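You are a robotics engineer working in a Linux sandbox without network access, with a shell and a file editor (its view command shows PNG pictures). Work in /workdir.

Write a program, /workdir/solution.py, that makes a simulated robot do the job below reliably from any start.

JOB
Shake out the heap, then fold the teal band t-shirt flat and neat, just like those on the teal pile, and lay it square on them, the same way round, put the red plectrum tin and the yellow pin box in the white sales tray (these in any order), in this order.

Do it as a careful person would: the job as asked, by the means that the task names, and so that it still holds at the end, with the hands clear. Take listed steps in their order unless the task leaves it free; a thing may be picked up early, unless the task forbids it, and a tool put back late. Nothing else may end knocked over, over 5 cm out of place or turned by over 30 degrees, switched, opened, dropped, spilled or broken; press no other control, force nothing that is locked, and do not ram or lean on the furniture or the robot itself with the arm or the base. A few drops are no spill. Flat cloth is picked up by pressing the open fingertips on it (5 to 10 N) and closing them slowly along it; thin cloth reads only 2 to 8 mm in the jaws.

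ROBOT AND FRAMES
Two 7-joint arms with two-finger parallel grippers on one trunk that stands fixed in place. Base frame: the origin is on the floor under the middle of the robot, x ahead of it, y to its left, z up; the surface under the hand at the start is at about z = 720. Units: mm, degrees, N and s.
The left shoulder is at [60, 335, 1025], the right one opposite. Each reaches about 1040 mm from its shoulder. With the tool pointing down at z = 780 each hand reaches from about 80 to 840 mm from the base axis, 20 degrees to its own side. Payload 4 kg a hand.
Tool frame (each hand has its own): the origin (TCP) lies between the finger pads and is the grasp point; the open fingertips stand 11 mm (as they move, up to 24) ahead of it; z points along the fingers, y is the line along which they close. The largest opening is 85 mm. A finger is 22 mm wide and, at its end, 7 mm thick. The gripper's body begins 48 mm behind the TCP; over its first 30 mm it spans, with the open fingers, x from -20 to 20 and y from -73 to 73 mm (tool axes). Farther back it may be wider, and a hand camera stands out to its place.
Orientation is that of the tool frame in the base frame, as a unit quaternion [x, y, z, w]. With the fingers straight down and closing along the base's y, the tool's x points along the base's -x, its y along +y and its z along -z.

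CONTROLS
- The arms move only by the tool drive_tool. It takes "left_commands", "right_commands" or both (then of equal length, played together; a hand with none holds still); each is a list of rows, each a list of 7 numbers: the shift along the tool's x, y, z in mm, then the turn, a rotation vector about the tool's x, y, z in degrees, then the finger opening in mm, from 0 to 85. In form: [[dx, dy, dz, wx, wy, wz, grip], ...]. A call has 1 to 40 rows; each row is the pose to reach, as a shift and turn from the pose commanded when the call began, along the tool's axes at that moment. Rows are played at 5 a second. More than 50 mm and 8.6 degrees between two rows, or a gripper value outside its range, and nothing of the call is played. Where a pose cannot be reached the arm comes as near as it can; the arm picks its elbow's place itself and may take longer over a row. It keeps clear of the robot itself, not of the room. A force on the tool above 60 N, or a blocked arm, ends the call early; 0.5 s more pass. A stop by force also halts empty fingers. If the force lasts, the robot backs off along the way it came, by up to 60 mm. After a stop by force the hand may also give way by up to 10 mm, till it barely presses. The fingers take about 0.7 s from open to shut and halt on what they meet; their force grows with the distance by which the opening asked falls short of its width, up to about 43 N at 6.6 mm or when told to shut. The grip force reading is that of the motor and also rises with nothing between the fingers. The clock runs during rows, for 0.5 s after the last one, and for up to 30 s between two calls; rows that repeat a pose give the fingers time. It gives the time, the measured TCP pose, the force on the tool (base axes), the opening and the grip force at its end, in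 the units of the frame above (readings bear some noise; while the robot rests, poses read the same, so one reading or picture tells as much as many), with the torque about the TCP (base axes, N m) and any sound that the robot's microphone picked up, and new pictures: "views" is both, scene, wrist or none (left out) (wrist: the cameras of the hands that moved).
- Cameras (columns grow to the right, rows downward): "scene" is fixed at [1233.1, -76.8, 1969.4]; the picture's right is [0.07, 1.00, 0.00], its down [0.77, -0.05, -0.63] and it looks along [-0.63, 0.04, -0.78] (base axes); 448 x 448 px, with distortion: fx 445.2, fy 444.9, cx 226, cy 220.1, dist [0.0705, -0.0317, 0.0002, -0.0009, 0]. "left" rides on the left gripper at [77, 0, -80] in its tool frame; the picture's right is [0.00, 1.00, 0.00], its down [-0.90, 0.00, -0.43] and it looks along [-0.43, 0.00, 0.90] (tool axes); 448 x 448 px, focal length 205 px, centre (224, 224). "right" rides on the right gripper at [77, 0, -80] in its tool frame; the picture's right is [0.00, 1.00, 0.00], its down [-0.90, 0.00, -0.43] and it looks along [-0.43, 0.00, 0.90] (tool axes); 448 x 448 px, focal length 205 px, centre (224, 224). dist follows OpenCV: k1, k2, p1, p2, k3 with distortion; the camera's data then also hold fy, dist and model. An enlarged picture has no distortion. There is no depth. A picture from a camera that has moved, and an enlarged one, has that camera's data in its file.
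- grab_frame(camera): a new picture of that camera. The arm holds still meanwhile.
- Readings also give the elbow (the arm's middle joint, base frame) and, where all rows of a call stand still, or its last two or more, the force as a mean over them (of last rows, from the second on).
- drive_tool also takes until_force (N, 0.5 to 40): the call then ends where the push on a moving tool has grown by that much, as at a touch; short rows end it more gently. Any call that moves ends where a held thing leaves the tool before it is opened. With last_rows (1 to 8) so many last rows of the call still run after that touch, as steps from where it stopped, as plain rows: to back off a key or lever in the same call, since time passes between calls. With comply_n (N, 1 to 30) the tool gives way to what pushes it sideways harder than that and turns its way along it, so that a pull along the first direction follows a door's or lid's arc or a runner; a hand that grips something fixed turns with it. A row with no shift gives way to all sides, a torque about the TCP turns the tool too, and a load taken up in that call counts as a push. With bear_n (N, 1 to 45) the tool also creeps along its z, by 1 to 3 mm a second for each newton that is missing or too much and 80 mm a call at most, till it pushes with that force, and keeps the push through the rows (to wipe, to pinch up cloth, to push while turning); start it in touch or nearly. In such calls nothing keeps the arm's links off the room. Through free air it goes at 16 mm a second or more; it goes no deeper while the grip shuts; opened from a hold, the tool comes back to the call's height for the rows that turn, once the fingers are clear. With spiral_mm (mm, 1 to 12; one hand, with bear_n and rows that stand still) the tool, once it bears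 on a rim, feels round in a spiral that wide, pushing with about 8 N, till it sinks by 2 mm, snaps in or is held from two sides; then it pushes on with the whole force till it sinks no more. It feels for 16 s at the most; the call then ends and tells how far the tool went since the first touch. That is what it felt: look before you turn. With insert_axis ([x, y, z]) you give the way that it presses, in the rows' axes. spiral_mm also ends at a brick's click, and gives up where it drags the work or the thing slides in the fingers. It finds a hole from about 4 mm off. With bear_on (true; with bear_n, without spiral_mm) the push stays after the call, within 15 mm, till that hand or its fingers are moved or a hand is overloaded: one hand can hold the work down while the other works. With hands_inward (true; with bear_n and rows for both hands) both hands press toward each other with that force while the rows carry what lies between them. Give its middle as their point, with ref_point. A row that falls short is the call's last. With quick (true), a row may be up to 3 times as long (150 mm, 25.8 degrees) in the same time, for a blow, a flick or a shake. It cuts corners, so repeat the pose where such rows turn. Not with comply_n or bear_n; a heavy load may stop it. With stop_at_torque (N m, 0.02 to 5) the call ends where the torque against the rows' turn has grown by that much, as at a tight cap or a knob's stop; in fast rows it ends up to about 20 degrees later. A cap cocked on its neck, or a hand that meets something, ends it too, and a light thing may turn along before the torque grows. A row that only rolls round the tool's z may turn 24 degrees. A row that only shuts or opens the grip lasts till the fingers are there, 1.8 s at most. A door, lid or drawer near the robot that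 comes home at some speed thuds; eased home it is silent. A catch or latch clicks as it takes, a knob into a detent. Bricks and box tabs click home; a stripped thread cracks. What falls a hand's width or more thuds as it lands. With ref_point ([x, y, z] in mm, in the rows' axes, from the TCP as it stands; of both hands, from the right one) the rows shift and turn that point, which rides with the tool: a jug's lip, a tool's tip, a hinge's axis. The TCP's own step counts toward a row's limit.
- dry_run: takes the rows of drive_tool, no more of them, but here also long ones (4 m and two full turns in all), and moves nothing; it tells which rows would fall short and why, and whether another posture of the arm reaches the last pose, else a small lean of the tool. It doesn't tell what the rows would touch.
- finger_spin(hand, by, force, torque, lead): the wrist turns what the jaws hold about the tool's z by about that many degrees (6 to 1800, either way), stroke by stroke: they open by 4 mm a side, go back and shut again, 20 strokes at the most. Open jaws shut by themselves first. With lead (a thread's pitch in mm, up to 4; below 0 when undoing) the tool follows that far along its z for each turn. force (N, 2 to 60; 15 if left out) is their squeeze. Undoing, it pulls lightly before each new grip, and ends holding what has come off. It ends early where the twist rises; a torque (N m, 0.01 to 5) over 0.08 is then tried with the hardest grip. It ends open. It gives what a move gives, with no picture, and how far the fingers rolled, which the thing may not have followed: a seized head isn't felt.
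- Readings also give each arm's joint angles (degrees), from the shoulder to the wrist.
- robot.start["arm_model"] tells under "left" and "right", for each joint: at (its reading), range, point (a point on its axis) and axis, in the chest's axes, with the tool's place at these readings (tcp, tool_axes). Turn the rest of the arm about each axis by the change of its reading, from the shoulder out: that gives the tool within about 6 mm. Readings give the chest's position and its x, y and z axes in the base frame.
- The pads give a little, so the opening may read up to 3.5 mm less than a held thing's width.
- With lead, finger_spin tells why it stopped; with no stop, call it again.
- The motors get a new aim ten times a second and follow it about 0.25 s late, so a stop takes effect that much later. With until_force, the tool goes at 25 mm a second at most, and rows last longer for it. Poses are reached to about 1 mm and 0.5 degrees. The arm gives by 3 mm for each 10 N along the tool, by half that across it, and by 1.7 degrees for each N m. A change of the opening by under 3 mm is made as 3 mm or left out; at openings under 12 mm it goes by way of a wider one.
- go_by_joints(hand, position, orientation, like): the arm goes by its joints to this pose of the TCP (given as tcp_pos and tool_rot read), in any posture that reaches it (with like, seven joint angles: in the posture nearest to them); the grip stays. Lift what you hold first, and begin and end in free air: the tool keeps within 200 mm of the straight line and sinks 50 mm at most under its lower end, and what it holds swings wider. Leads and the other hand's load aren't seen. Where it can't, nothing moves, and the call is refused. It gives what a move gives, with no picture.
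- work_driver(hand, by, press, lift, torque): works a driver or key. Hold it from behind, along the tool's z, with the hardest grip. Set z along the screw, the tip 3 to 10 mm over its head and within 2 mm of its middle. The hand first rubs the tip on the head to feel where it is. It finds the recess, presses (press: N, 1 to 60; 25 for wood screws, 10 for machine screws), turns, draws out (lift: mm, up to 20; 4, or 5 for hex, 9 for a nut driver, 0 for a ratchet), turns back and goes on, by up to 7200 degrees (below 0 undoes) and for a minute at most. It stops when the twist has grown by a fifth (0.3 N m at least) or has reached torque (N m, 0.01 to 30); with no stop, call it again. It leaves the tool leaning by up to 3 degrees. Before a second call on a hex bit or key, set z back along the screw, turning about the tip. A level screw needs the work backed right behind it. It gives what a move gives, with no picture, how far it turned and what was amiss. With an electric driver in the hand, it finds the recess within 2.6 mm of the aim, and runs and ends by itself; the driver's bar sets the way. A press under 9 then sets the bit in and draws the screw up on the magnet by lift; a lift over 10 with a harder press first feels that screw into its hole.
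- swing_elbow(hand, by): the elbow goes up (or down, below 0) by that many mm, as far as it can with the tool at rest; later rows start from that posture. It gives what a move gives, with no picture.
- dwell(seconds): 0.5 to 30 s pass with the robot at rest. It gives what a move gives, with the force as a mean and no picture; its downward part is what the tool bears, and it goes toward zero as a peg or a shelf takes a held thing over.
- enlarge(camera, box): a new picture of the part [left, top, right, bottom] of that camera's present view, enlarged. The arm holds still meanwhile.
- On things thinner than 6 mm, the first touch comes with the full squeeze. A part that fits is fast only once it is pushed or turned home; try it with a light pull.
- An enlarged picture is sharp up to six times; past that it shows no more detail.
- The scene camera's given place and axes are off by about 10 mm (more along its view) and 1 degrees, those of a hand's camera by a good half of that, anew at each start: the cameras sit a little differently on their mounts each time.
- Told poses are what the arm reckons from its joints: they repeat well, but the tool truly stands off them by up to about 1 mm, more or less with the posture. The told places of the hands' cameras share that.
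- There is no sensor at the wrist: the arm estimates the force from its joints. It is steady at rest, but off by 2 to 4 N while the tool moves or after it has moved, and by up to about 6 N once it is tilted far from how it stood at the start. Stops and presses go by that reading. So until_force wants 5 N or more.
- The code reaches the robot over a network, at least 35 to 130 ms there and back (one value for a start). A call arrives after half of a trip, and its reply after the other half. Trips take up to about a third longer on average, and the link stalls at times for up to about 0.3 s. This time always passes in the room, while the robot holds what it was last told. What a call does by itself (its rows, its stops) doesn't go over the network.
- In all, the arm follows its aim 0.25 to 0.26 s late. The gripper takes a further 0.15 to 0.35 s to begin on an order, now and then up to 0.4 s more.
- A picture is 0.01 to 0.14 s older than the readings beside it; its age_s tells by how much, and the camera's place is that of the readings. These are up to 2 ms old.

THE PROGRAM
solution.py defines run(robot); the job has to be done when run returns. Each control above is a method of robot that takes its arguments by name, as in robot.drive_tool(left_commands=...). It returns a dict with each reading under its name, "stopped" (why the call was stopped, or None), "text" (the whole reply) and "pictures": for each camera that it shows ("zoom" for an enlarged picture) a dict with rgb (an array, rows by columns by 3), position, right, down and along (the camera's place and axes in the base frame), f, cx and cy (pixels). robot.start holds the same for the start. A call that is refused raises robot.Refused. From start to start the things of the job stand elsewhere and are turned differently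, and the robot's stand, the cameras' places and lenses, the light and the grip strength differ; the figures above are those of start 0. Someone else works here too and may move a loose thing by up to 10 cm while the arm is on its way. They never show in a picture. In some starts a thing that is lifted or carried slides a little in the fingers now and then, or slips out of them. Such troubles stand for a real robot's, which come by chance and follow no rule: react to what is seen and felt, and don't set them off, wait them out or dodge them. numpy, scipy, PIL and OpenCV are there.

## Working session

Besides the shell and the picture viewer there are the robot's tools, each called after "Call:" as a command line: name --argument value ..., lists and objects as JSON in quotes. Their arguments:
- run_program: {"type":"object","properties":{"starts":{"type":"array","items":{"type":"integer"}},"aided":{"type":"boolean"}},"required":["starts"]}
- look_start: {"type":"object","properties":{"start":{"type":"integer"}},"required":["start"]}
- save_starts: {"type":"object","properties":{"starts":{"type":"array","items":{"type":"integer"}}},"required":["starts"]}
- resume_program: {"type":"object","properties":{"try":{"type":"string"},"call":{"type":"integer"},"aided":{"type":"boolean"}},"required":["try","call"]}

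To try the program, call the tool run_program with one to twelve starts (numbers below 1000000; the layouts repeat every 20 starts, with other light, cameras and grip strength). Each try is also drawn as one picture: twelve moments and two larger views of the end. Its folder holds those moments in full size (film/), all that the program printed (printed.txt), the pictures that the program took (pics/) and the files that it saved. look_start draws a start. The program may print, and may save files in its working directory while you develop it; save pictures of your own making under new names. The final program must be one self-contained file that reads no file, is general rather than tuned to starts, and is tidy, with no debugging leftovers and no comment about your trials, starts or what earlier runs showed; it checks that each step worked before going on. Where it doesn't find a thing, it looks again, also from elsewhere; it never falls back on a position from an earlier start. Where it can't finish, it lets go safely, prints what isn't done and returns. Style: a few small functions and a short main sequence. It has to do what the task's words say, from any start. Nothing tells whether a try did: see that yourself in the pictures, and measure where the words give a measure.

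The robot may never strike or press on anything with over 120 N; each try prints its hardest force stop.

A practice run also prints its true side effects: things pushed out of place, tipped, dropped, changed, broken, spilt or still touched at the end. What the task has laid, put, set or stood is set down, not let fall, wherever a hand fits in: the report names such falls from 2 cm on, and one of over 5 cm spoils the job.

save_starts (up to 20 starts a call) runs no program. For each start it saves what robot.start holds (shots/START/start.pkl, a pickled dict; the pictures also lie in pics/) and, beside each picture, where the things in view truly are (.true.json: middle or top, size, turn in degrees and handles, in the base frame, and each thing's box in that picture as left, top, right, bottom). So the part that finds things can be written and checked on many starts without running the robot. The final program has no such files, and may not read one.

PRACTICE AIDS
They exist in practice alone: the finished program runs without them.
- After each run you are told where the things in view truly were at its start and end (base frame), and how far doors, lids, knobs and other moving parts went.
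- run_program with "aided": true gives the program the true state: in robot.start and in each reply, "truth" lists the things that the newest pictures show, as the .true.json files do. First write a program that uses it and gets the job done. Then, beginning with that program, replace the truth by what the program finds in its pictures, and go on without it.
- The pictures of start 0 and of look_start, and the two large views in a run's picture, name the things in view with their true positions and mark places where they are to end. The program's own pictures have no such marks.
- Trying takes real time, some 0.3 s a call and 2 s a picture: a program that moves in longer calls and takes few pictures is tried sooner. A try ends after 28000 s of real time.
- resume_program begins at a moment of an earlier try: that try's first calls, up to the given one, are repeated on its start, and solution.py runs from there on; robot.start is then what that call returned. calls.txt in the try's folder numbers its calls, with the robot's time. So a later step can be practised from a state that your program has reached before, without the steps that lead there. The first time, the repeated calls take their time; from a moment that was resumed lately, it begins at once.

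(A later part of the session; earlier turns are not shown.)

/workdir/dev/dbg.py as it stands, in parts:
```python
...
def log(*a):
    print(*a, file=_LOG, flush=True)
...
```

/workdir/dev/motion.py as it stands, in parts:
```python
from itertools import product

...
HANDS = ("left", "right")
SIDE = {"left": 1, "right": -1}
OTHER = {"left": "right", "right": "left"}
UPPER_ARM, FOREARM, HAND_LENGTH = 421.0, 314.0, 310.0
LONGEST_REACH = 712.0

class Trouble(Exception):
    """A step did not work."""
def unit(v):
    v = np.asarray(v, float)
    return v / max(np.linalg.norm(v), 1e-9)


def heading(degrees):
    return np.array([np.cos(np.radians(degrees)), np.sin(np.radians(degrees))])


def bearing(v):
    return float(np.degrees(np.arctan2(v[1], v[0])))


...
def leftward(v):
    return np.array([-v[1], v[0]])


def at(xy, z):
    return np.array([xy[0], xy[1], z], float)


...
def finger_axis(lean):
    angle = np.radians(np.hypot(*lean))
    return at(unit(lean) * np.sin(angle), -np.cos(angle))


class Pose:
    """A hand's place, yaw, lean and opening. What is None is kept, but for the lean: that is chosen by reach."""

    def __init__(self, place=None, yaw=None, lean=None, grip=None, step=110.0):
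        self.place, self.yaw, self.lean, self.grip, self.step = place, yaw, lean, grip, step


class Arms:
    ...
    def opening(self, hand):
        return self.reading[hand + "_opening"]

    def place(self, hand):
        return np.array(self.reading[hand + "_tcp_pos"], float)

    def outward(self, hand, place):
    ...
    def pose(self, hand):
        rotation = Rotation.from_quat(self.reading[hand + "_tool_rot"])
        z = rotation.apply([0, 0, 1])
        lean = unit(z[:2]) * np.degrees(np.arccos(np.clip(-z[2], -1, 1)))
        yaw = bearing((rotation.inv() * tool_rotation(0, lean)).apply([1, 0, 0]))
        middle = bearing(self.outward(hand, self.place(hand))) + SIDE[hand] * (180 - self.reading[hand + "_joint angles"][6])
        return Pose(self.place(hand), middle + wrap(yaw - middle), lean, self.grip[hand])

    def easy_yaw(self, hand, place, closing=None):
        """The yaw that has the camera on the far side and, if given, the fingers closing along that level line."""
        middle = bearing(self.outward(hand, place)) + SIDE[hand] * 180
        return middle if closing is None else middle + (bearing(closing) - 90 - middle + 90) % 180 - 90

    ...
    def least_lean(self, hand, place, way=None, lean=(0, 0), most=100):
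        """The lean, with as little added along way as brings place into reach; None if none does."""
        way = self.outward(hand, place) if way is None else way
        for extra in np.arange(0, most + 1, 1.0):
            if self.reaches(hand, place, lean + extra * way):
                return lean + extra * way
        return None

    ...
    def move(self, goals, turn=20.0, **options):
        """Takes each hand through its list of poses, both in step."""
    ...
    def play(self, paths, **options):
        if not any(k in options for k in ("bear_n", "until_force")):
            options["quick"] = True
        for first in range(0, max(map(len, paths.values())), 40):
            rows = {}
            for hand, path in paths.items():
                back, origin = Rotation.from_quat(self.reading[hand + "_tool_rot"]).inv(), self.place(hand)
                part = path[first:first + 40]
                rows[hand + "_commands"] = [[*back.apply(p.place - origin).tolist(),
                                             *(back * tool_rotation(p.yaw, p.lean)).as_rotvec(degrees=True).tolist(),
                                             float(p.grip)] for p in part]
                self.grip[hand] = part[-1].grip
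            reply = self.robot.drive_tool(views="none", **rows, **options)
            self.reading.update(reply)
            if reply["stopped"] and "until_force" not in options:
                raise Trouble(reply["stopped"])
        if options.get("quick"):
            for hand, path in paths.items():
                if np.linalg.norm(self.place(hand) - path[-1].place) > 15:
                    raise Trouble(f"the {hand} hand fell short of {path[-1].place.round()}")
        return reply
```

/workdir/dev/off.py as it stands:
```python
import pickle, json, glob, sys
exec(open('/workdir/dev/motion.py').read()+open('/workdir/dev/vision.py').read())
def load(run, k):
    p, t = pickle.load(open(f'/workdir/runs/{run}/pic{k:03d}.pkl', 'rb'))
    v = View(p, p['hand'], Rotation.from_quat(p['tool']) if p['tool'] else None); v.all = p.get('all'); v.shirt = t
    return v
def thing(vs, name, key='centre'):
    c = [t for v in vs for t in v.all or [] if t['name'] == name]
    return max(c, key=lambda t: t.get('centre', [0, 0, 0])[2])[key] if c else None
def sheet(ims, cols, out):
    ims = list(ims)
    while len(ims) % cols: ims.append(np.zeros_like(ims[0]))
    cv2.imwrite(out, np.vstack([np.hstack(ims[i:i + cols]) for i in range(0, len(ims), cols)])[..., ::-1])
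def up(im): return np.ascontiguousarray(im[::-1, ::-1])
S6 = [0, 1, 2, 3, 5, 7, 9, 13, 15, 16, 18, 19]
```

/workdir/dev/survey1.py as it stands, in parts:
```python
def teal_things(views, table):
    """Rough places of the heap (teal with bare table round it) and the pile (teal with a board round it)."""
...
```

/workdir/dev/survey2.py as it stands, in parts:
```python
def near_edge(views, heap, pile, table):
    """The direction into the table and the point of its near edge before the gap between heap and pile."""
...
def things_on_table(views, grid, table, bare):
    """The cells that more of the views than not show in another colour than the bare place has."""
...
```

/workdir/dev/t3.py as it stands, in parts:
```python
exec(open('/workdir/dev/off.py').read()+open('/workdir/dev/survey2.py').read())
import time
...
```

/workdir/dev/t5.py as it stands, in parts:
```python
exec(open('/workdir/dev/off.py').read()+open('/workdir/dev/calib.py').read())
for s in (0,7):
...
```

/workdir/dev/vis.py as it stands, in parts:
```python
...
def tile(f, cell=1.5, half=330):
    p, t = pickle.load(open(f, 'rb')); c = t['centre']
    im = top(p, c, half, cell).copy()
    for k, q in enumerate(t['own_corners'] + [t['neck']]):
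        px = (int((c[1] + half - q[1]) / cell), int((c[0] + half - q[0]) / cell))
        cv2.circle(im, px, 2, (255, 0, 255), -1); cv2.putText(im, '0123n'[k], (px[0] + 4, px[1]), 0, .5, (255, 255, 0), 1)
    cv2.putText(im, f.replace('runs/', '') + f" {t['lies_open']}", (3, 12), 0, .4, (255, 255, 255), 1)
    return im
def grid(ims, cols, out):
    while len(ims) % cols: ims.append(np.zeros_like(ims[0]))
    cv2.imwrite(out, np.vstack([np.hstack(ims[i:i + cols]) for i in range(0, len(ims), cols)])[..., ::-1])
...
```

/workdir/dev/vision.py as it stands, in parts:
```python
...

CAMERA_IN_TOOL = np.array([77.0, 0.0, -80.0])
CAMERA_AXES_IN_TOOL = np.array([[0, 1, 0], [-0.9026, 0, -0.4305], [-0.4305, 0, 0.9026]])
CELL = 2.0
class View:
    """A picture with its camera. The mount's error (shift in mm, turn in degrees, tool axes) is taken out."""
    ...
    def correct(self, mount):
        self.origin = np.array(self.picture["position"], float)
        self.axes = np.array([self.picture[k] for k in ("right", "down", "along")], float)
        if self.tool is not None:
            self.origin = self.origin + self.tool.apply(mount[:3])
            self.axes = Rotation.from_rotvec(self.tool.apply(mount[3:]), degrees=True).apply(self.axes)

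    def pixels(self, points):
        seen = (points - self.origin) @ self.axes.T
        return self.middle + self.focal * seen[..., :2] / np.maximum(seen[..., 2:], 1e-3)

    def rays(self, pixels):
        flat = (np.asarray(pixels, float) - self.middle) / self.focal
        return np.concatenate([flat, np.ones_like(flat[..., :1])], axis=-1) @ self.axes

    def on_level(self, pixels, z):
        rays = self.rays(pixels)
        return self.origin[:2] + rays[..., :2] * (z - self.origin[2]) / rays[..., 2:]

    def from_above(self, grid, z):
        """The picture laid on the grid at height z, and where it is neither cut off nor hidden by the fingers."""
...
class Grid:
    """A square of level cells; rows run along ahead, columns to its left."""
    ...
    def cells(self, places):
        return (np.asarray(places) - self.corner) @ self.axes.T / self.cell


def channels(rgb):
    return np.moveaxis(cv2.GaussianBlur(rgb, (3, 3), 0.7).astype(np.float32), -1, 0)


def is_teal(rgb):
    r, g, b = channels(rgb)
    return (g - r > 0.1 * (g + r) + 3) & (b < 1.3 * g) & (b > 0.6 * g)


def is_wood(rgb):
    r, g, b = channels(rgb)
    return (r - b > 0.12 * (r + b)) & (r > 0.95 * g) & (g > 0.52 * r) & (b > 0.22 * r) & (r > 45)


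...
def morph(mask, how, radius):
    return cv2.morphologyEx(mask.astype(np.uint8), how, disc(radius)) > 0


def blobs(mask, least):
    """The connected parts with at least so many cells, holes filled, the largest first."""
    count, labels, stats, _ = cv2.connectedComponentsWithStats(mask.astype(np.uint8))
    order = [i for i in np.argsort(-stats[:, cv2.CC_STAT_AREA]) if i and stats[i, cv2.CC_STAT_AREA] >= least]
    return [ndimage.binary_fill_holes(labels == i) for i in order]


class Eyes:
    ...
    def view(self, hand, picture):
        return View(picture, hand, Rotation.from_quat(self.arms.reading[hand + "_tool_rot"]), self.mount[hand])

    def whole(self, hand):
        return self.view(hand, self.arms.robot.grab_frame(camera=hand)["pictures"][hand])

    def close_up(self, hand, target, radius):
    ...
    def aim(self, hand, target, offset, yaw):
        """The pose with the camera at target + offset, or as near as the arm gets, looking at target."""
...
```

```bash
cd /workdir; cat > dev/calib.py <<'EOF'


def shared_marks(first, second, grid, z):
    """Pixels of the same marks in two views, and for those on bare wood the direction across its grain (else zero)."""
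    maps, usable, wood = [], True, True
    for view in (first, second):
        rgb, shown = view.from_above(grid, z)
        tone = np.log(channels(rgb).sum(axis=0) + 20)
        maps.append(np.clip(128 + 500 * (tone - cv2.GaussianBlur(tone, (0, 0), 8)), 0, 255).astype(np.uint8))
        usable, wood = usable & morph(shown, cv2.MORPH_ERODE, 10), wood & morph(is_wood(rgb), cv2.MORPH_ERODE, 10)
    marks = cv2.goodFeaturesToTrack(maps[0], 300, 0.001, 12, mask=usable.astype(np.uint8), blockSize=9)
    if marks is None:
        return np.zeros((3, 0, 2))
    there, found, _ = cv2.calcOpticalFlowPyrLK(*maps, marks, None, winSize=(21, 21))
    back = cv2.calcOpticalFlowPyrLK(*maps[::-1], there, None, winSize=(21, 21))[0]
    marks, there, back = (cells[:, 0, ::-1] for cells in (marks, there, back))
    index = tuple(marks.astype(int).T)
    across = wood[index][:, None] * cv2.cornerEigenValsAndVecs(maps[0], 21, 5)[index][:, [3, 2]]
    good = (found[:, 0] > 0) & (np.linalg.norm(back - marks, axis=1) < 0.3)
    good &= np.abs(((there - marks) * across).sum(axis=1)) * grid.cell < 26
    places = [np.insert(grid.place(cells[good]), 2, z, axis=1) for cells in (marks, there)]
    return first.pixels(places[0]), second.pixels(places[1]), across[good] @ grid.axes


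def mount_errors(pairs, table):
    """The errors of both camera mounts that make the rays to shared marks meet, those on wood at the table."""
    def misfit(errors):
        mounts, gaps = dict(zip(HANDS, errors.reshape(2, 6))), [errors / likely]
        for first, second, here, there, across in pairs:
            for view in (first, second):
                view.correct(mounts[view.hand])
            apart = ((first.on_level(here, table) - second.on_level(there, table)) * across).sum(axis=1)
            normal = np.cross(first.rays(here), second.rays(there))
            skew = normal @ (second.origin - first.origin) / np.linalg.norm(normal, axis=1)
            gaps.append(np.where(across.any(axis=1), apart, skew))
        return np.concatenate(gaps)

    errors, likely = np.zeros(12), np.tile([5, 5, 5, 0.5, 0.5, 0.5], 2)
    for scale in (4, 1):
        errors = optimize.least_squares(misfit, errors, bounds=(-3 * likely, 3 * likely), loss="cauchy",
                                        f_scale=scale, max_nfev=20).x
    return dict(zip(HANDS, errors.reshape(2, 6)))
EOF
python3 dev/t4.py | tr -d ' ' | cut -c1-330
```

```text
00.9[-0.9-0.511.80.-0.70.3][-2.20.815.-0.20.6-0.1]
{'left':[[-8,6],[-1,-7]],'right':[[5,1],[4,2],[5,2],[-1,-3],[-3,-3]]}
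10.9[-3.82.815.-0.40.4-0.2][4.1.6-2.0.8-0.10.1]
{'left':[],'right':[[3,0],[2,0],[3,1],[0,0],[-1,0]]}
20.8[-4.91.84.2-0.0.80.1][2.40.5-3.1-0.20.6-0.2]
{'left':[[-1,1],[-3,-6]],'right':[[-3,1],[-4,2],[-3,2],[1,1],[1,1]]}
30.9[-1.1-0.70.90.20.-0.2][-10.-0.14.80.0.3-0.2]
{'left':[[0,-1]],'right':[[-3,1],[-4,2],[-2,3],[0,2],[0,1]]}
50.6[-3.30.18.50.11.0.1][0.1-3.31.50.10.2-0.2]
{'left':[[-2,3],[-2,4]],'right':[[1,-2],[0,-1],[1,0],[-1,2],[-1,4]]}
70.6[0.30.15.-0.10.60.2][-8.-2.513.80.4-0.40.1]
{'left':[],'right':[[5,-3],[4,-2],[5,-2],[0,-6],[-2,-6]]}
90.6[-6.33.72.40.1-0.2-0.1][-11.30.50.30.10.-0.1]
{'left':[[0,6],[2,6]],'right':[[-5,1],[-4,0],[0,6],[2,6]]}
130.8[-5.90.515.0.30.10.2][5.6-1.-2.90.1-0.4-0.1]
{'left':[[-3,4],[-3,-3],[-4,-2]],'right':[[3,-3],[14,4],[2,-1],[-2,-4],[-4,-4]]}
150.8[-4.9-7.315.0.10.0.][0.1-1.112.1-0.6-0.31.2]
{'left':[],'right':[[2,1],[2,1],[2,2]]}
160.8[5.21.5.2-0.-0.40.7][-0.2-0.31.4-0.10.1.4]
{'left':[],'right':[[3,4],[3,5],[4,4],[3,-6]]}
180.8[-4.96.86.4-0.30.20.5][-3.8-2.-0.4-0.10.4-0.6]
{'left':[],'right':[[-1,-1],[-3,0],[-2,0],[0,-2],[0,-1]]}
190.9[-3.6-3.3.60.10.-0.1][-6.1-4.7-0.60.1-0.10.2]
{'left':[[-2,-3]],'right':[[-1,-2],[-2,0],[0,0],[-2,-2],[-3,-2]]}
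```

```bash
cd /workdir; python3 - <<'EOF'
s=open('dev/calib.py').read()
s=s.replace("gaps.append(np.where(across.any(axis=1), apart, skew))","gaps.append(np.arctan(np.where(across.any(axis=1), apart, skew) / slack))")
s=s.replace("def misfit(errors):","def misfit(errors, slack):")
a=s.index("    for scale in (4, 1):"); b=s.index("    return dict(zip(HANDS, errors.reshape(2, 6)))")
s=s[:a]+'''    for slack in (10, 4, 2):
        errors = optimize.least_squares(misfit, errors, args=(slack,), max_nfev=12).x
'''+s[b:]
open('dev/calib.py','w').write(s)
EOF
python3 dev/t4.py | tr -d ' ' | cut -c1-330
```

```text
00.8[0.2-0.7-0.70.-0.60.2][-0.30.83.4-0.20.6-0.2]
{'left':[[-2,2],[-2,-1],[0,0],[-1,-1]],'right':[[-1,2],[-1,3],[0,4],[0,4],[0,3]]}
10.8[-2.53.9.2-0.40.3-0.2][3.71.-7.20.7-0.10.1]
{'left':[[1,1]],'right':[[1,0],[0,1],[1,2],[0,2],[0,3]]}
20.7[-2.71.83.5-0.10.60.1][3.30.8-3.4-0.20.4-0.1]
{'left':[[0,0],[-4,-8]],'right':[[-3,1],[-4,2],[-3,2],[1,1],[1,1]]}
30.8[-0.2-0.8-1.50.2-0.1-0.1][-7.9-0.2.20.0.1-0.]
{'left':[[0,0]],'right':[[-3,2],[-4,3],[-3,3],[1,3],[1,1]]}
50.7[0.4-0.23.80.10.60.1][1.-3.2-2.60.10.-0.1]
{'left':[[-1,5],[-1,6]],'right':[[-1,-1],[-3,0],[-1,1],[-1,5],[-1,5]]}
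70.7[2.8-0.21.4-0.10.50.1][-6.1-2.90.20.4-0.40.]
{'left':[],'right':[[0,0],[-1,1],[0,1],[1,2],[0,2]]}
90.9[-5.43.60.50.1-0.3-0.1][-9.70.5-0.70.1-0.2-0.]
{'left':[[1,7],[2,7]],'right':[[-5,1],[-4,0],[1,7],[2,7]]}
130.8[-4.1-0.18.80.2-0.0.2][5.4-0.9-7.40.1-0.3-0.1]
{'left':[[0,2],[-2,0],[-2,0]],'right':[[2,-3],[12,4],[1,-1],[-2,-2],[-2,-1]]}
150.8[-4.-7.62.90.20.1-0.4][0.4-1.5-0.1-0.5-0.20.6]
{'left':[],'right':[[-3,0],[-4,1],[-3,2],[1,4]]}
160.8[1.90.82.50.10.-0.1][-0.1-1.3-0.9-0.10.10.4]
{'left':[],'right':[[0,3],[1,3],[1,-1]]}
180.8[-3.37.3.8-0.30.0.5][-2.1-2.-2.7-0.20.2-0.5]
{'left':[],'right':[[-2,0],[-3,0],[-2,1],[1,-1],[1,-1]]}
190.8[-3.-2.72.10.1-0.-0.1][-5.4-4.8-2.0.1-0.20.2]
{'left':[[-2,-2]],'right':[[-1,-2],[-2,0],[-1,0],[-2,-1],[-2,-1]]}
```

```bash
cd /workdir; python3 - <<'EOF'
s=open('dev/motion.py').read()
s=s.replace("UPPER_ARM, FOREARM, HAND_LENGTH = 421.0, 314.0, 310.0","UPPER_ARM, FOREARM, HAND_LENGTH = 421.0, 314.0, 334.0\nTIPS = np.array([0.0, 0.0, 24.0])")
s=s.replace('''"""A hand's place, yaw, lean and opening. What is None is kept, but for the lean: that is chosen by reach."""''','''"""The place of the shut fingertips, yaw, lean and opening. What is None is kept; the lean is then chosen by reach."""''')
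s=s.replace('''    def place(self, hand):
        return np.array(self.reading[hand + "_tcp_pos"], float)
''','''    def rotation(self, hand):
        return Rotation.from_quat(self.reading[hand + "_tool_rot"])

    def place(self, hand):
        return self.reading[hand + "_tcp_pos"] + self.rotation(hand).apply(TIPS)
''')
s=s.replace('''        rotation = Rotation.from_quat(self.reading[hand + "_tool_rot"])
        z = rotation''','''        rotation = self.rotation(hand)
        z = rotation''')
s=s.replace('''        for extra in np.arange(0, most + 1, 1.0):''','''        for extra in sorted(range(-min(most, 30), most + 1), key=abs):''')
s=s.replace('''                back, origin = Rotation.from_quat(self.reading[hand + "_tool_rot"]).inv(), self.place(hand)
                part = path[first:first + 40]
                rows[hand + "_commands"] = [[*back.apply(p.place - origin).tolist(),
''','''                back, origin = self.rotation(hand).inv(), self.reading[hand + "_tcp_pos"]
                part = path[first:first + 40]
                rows[hand + "_commands"] = [[*back.apply(p.place - TIPS[2] * finger_axis(p.lean) - origin).tolist(),
''')
open('dev/motion.py','w').write(s)
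s=open('dev/vision.py').read()
s=s.replace("CAMERA_IN_TOOL = np.array([77.0, 0.0, -80.0])","CAMERA_IN_TOOL = np.array([77.0, 0.0, -80.0]) - TIPS")
s=s.replace('Rotation.from_quat(self.arms.reading[hand + "_tool_rot"])','self.arms.rotation(hand)')
open('dev/vision.py','w').write(s)
EOF
cat > dev/survey3.py <<'EOF'


class Bench:
    """The table top. Places on it are told by their depth from the near edge and their distance left of the origin."""

    def __init__(self, z, ahead, origin, views):
        self.z, self.ahead, self.left, self.origin = z, ahead, leftward(ahead), origin
        self.grid = Grid(origin + 400 * ahead, 700, ahead, 4)
        self.things = things_on_table(views, self.grid, z, origin + 150 * ahead) & (self.depth(self.grid.points) > 20)
        self.things = morph(self.things, cv2.MORPH_OPEN, 1)
        self.board = self.things

    def sort_things(self, heap, pile):
        """Forgets the heap and notes which of the other things is the board."""
        count, labels = cv2.connectedComponents(self.things.astype(np.uint8))
        near = [np.isin(labels, labels[self.things & (np.linalg.norm(self.grid.points - p, axis=-1) < 60)]) for p in (heap, pile)]
        self.things, self.board = self.things & ~near[0], ndimage.binary_fill_holes(near[1])
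        self.gaps = ndimage.distance_transform_edt(~(self.things | self.board)) * self.grid.cell

    def lookup(self, layer, places):
        return ndimage.map_coordinates(layer.astype(float), np.moveaxis(self.grid.cells(places), -1, 0), order=1, mode="nearest")

    def clearance(self, places):
        return self.lookup(self.gaps, np.reshape(places, (-1, 2))).min()

    def depth(self, places):
        return (np.asarray(places)[..., :2] - self.origin) @ self.ahead

    def spot(self, depth, side):
        return self.origin + depth * self.ahead + side * self.left

    def above(self, place, height):
        return at(place, self.z + height)


def feel_table(arms, hand, place, guess):
    arms.move({hand: [Pose(at(place, guess + 100), grip=0), Pose(at(place, guess + 30))], OTHER[hand]: [rest_pose(arms, OTHER[hand], guess)]})
    start = arms.pose(hand)
    path = [Pose(start.place - [0, 0, 5 * k], start.yaw, start.lean, 0) for k in range(1, 17)]
    if not arms.play({hand: path}, until_force=7)["stopped"]:
        raise Trouble("the table was not felt")
    return arms.place(hand)[2] - tip_drop(start.lean)


def tip_drop(lean):
    """How far the edge of a leaning fingertip is below its middle."""
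    return 11 * np.sin(np.radians(np.hypot(*lean)))


def rest_pose(arms, hand, table):
    place = at(arms.shoulder[hand][:2] + [380, SIDE[hand] * 120], table + 380)
    return Pose(place, arms.easy_yaw(hand, place), None, 85)


def look_down(eyes, target, left, radius, hands=HANDS):
    """Close-ups of target by the hands, from either side above it."""
    arms = eyes.arms
    offset = {h: at(SIDE[h] * 170 * left * (len(hands) - 1), 200 + 0.9 * radius) for h in hands}
    arms.move({h: [Pose(at(arms.place(h), max(arms.place(h)[2], target[2] + 110))),
                   eyes.aim(h, target, offset[h], arms.easy_yaw(h, target + offset[h], left))] for h in hands})
    return [eyes.close_up(h, target, radius) for h in hands]


def survey(arms, eyes, start):
    """Finds heap and pile, takes the cameras' errors out and maps the table between the two."""
    pictures = start["pictures"]
    found = teal_things([eyes.view(h, pictures[h]) for h in HANDS] + [View(pictures["scene"])], TABLE_GUESS)
    if found is None:
        raise Trouble("the heap and the pile were not found")
    heap, pile = found
    middle, left = (heap + pile) / 2, unit(heap - pile) * np.sign(leftward(pile) @ heap)
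    ahead = -leftward(left)
    targets = dict(zip(HANDS, sorted((heap, pile), key=lambda p: -p @ left)))
    near = {h: [] for h in HANDS}
    for turn, depth, inward in ((-90, -100, 0), (90, 50, 0), (0, 0, 110)):
        arms.move({h: [eyes.aim(h, at(p, TABLE_GUESS), at(depth * ahead - SIDE[h] * inward * left, 440),
                                arms.easy_yaw(h, p) + SIDE[h] * turn)] for h, p in targets.items()})
        for h, p in targets.items():
            near[h].append(eyes.close_up(h, at(p, TABLE_GUESS + 30), 240))
    wide = look_down(eyes, at(middle + 40 * ahead, TABLE_GUESS), left, 360) + [eyes.whole(h) for h in HANDS]
    hand = min(HANDS, key=lambda h: abs(np.linalg.norm(middle - arms.shoulder[h][:2]) - 500))
    table = feel_table(arms, hand, middle, TABLE_GUESS)
    pairs = [(a, b, targets[h]) for h in HANDS for a, b in combinations(near[h], 2)] + [(*wide[:2], middle)]
    eyes.mount = mount_errors([(a, b, *shared_marks(a, b, Grid(p, 350), table)) for a, b, p in pairs], table)
    for view in wide:
        view.correct(eyes.mount[view.hand])
    bench = Bench(table, *near_edge(wide[2:], heap, pile, table), wide)
    bench.sort_things(heap, pile)
    return bench, heap, pile
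EOF
sed -i 's/from itertools import product/from itertools import combinations, product/; s/^LONGEST_REACH = 712.0/LONGEST_REACH = 712.0\nTABLE_GUESS = 720.0/' dev/motion.py
cat > dev/shape.py <<'EOF'


# ---------------------------------------------------------------- the shirt's outline

HALF_SHIRT = np.array([(1, 0), (8, 30), (15, 44), (1, 60), (-31, 128), (-85, 250), (-171, 198), (-161, 157), (-420, 156), (-420, 0)], float)
SHIRT = np.vstack([HALF_SHIRT, HALF_SHIRT[-2:0:-1] * [1, -1]])
HEM, HALF_WIDTH = -420.0, 156.0


class Frame:
    """A level frame: places are told by their distance along its axis and to the left of that."""

    def __init__(self, origin, axis):
        self.origin, self.axis, self.left = np.asarray(origin, float), unit(axis), leftward(unit(axis))

    def spot(self, along, side):
        return self.origin + np.multiply.outer(along, self.axis) + np.multiply.outer(side, self.left)

    def local(self, places):
        return (np.asarray(places)[..., :2] - self.origin) @ np.array([self.axis, self.left]).T


class Outline:
    """The shirt as seen from above."""

    def __init__(self, views, bench, middle, height=3):
        self.grid = Grid(middle, 480, bench.ahead)
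        allowed = (bench.depth(self.grid.points) > 0) & (bench.lookup(bench.board, self.grid.points) < 0.5)
        cloth, bare, printed = False, False, []
        for view in views:
            rgb, shown = view.from_above(self.grid, bench.z + height)
            teal = is_teal(rgb) & shown & allowed
            filled = ndimage.binary_fill_holes(morph(teal, cv2.MORPH_CLOSE, 2))
            cloth, bare = cloth | filled, bare | (shown & ~filled)
            printed.append(np.sum(filled & ~teal & (rgb[..., 0] > 0.9 * rgb[..., 1])) * CELL ** 2)
        parts = blobs(morph(cloth & ~bare, cv2.MORPH_OPEN, 1), 5000 / CELL ** 2)
        if not parts:
            raise Trouble("the shirt is not in sight")
        self.mask = min(parts, key=lambda part: np.linalg.norm(self.grid.points[part].mean(axis=0) - middle))
        self.points, self.print_shows = self.grid.points[self.mask], max(printed) > 1500
        self.inside = CELL * (ndimage.distance_transform_edt(self.mask) - ndimage.distance_transform_edt(~self.mask))

    def depth_in(self, places):
        return ndimage.map_coordinates(self.inside, np.moveaxis(self.grid.cells(places), -1, 0), order=1, mode="nearest")

    def tip(self, score):
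        """The point of the cloth that scores highest, and the direction from there into the cloth."""
        corner = self.points[np.argmax(score(self.points))]
        return corner, unit(self.points[np.linalg.norm(self.points - corner, axis=1) < 50].mean(axis=0) - corner)

    def hem(self, ahead):
        """The frame at the middle of the near end, its width, and how nearly that end has the shape of the shirt's hem."""
        fits = []
        for turn in range(-40, 41):
            frame = Frame(np.zeros(2), heading(bearing(ahead) + turn))
            along, side = frame.local(self.points[::3]).T
            end = np.percentile(along, 0.5)
            band = side[along < end + 140]
            low, high = np.percentile(band, [1, 99])
            filled = 3 * len(band) * CELL ** 2 / (140 * max(high - low + 6, 2 * HALF_WIDTH - 20))
            fits.append((filled * min(1, (2 * HALF_WIDTH + 20) / (high - low)), Frame(frame.spot(end, (low + high) / 2), frame.axis)))
        return max(fits, key=lambda fit: fit[0])

    def shirt_frame(self, hem):
        """The frame at the neck in which the flat shirt fits this outline best."""
        rim = np.vstack([np.linspace(a, b, int(np.linalg.norm(b - a) / 8) + 1, endpoint=False)
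                         for a, b in zip(SHIRT, np.roll(SHIRT, -1, axis=0))])
        rim = rim[(np.abs(rim[:, 1]) < 170) & (rim[:, 0] > HEM + 30)]

        def placed(p):
            return Frame(p[:2], heading(p[2]))

        fit = np.array([*hem.spot(-HEM - 10, 0), bearing(hem.axis)])
        for slack in (30, 10, 4):
            fit = optimize.least_squares(lambda p: np.arctan(self.depth_in(placed(p).spot(*rim.T)) / slack), fit,
                                         diff_step=None, x_scale=[1, 1, 0.3], max_nfev=25).x
        return placed(fit)

    def reach(self, frame, along, side):
        """How far the cloth extends to one side of the frame's axis, at that distance along it."""
        a, b = frame.local(self.points).T
        return (side * b[np.abs(a - along) < 6]).max(initial=0)
EOF
cat > dev/t6.py <<'EOF'
exec(open('/workdir/dev/off.py').read()+open('/workdir/dev/survey2.py').read()+open('/workdir/dev/survey3.py').read()+open('/workdir/dev/shape.py').read())
import time
class B:
    z=720; ahead=np.array([1.,0]); board=None
    def __init__(s,E): s.E=E
    def depth(s,p): return p[...,0]-s.E
    def lookup(s,l,p): return np.zeros(p.shape[:-1])
ims=[]
for s,E in ((0,375),(6,375),(8,375),(10,375),(11,325)):
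  for k in (27,37,47):
    try: P=[pickle.load(open(f'runs/005_start{s}/pic{j:03d}.pkl','rb')) for j in (k,k+2)]
    except FileNotFoundError: continue
    vs=[View(p[0]) for p in P]; t=P[0][1]; t0=time.time()
    o=Outline(vs,B(E),np.array(t['centre'][:2]))
    sc,h=max((o.hem(np.array([d,0.])) for d in (1,-1)),key=lambda x:x[0]); f=o.shirt_frame(h)
    im=vs[0].from_above(o.grid,723)[0]; im[o.mask^morph(o.mask,cv2.MORPH_ERODE,1)]=255
    cv2.polylines(im,[o.grid.cells(f.spot(*SHIRT.T))[:,::-1].round().astype('i4')],True,(255,0,255))
    im=up(im)[70:-70,70:-70].copy(); cv2.putText(im,f'{s}/{k} {sc:.2f} {o.print_shows} {time.time()-t0:.1f}',(3,12),0,.45,(255,255,0),1); ims.append(im)
sheet(ims,5,'v/b.png')
EOF
rm -f v/b.png; python3 dev/t6.py
```

```text
(no output)
```

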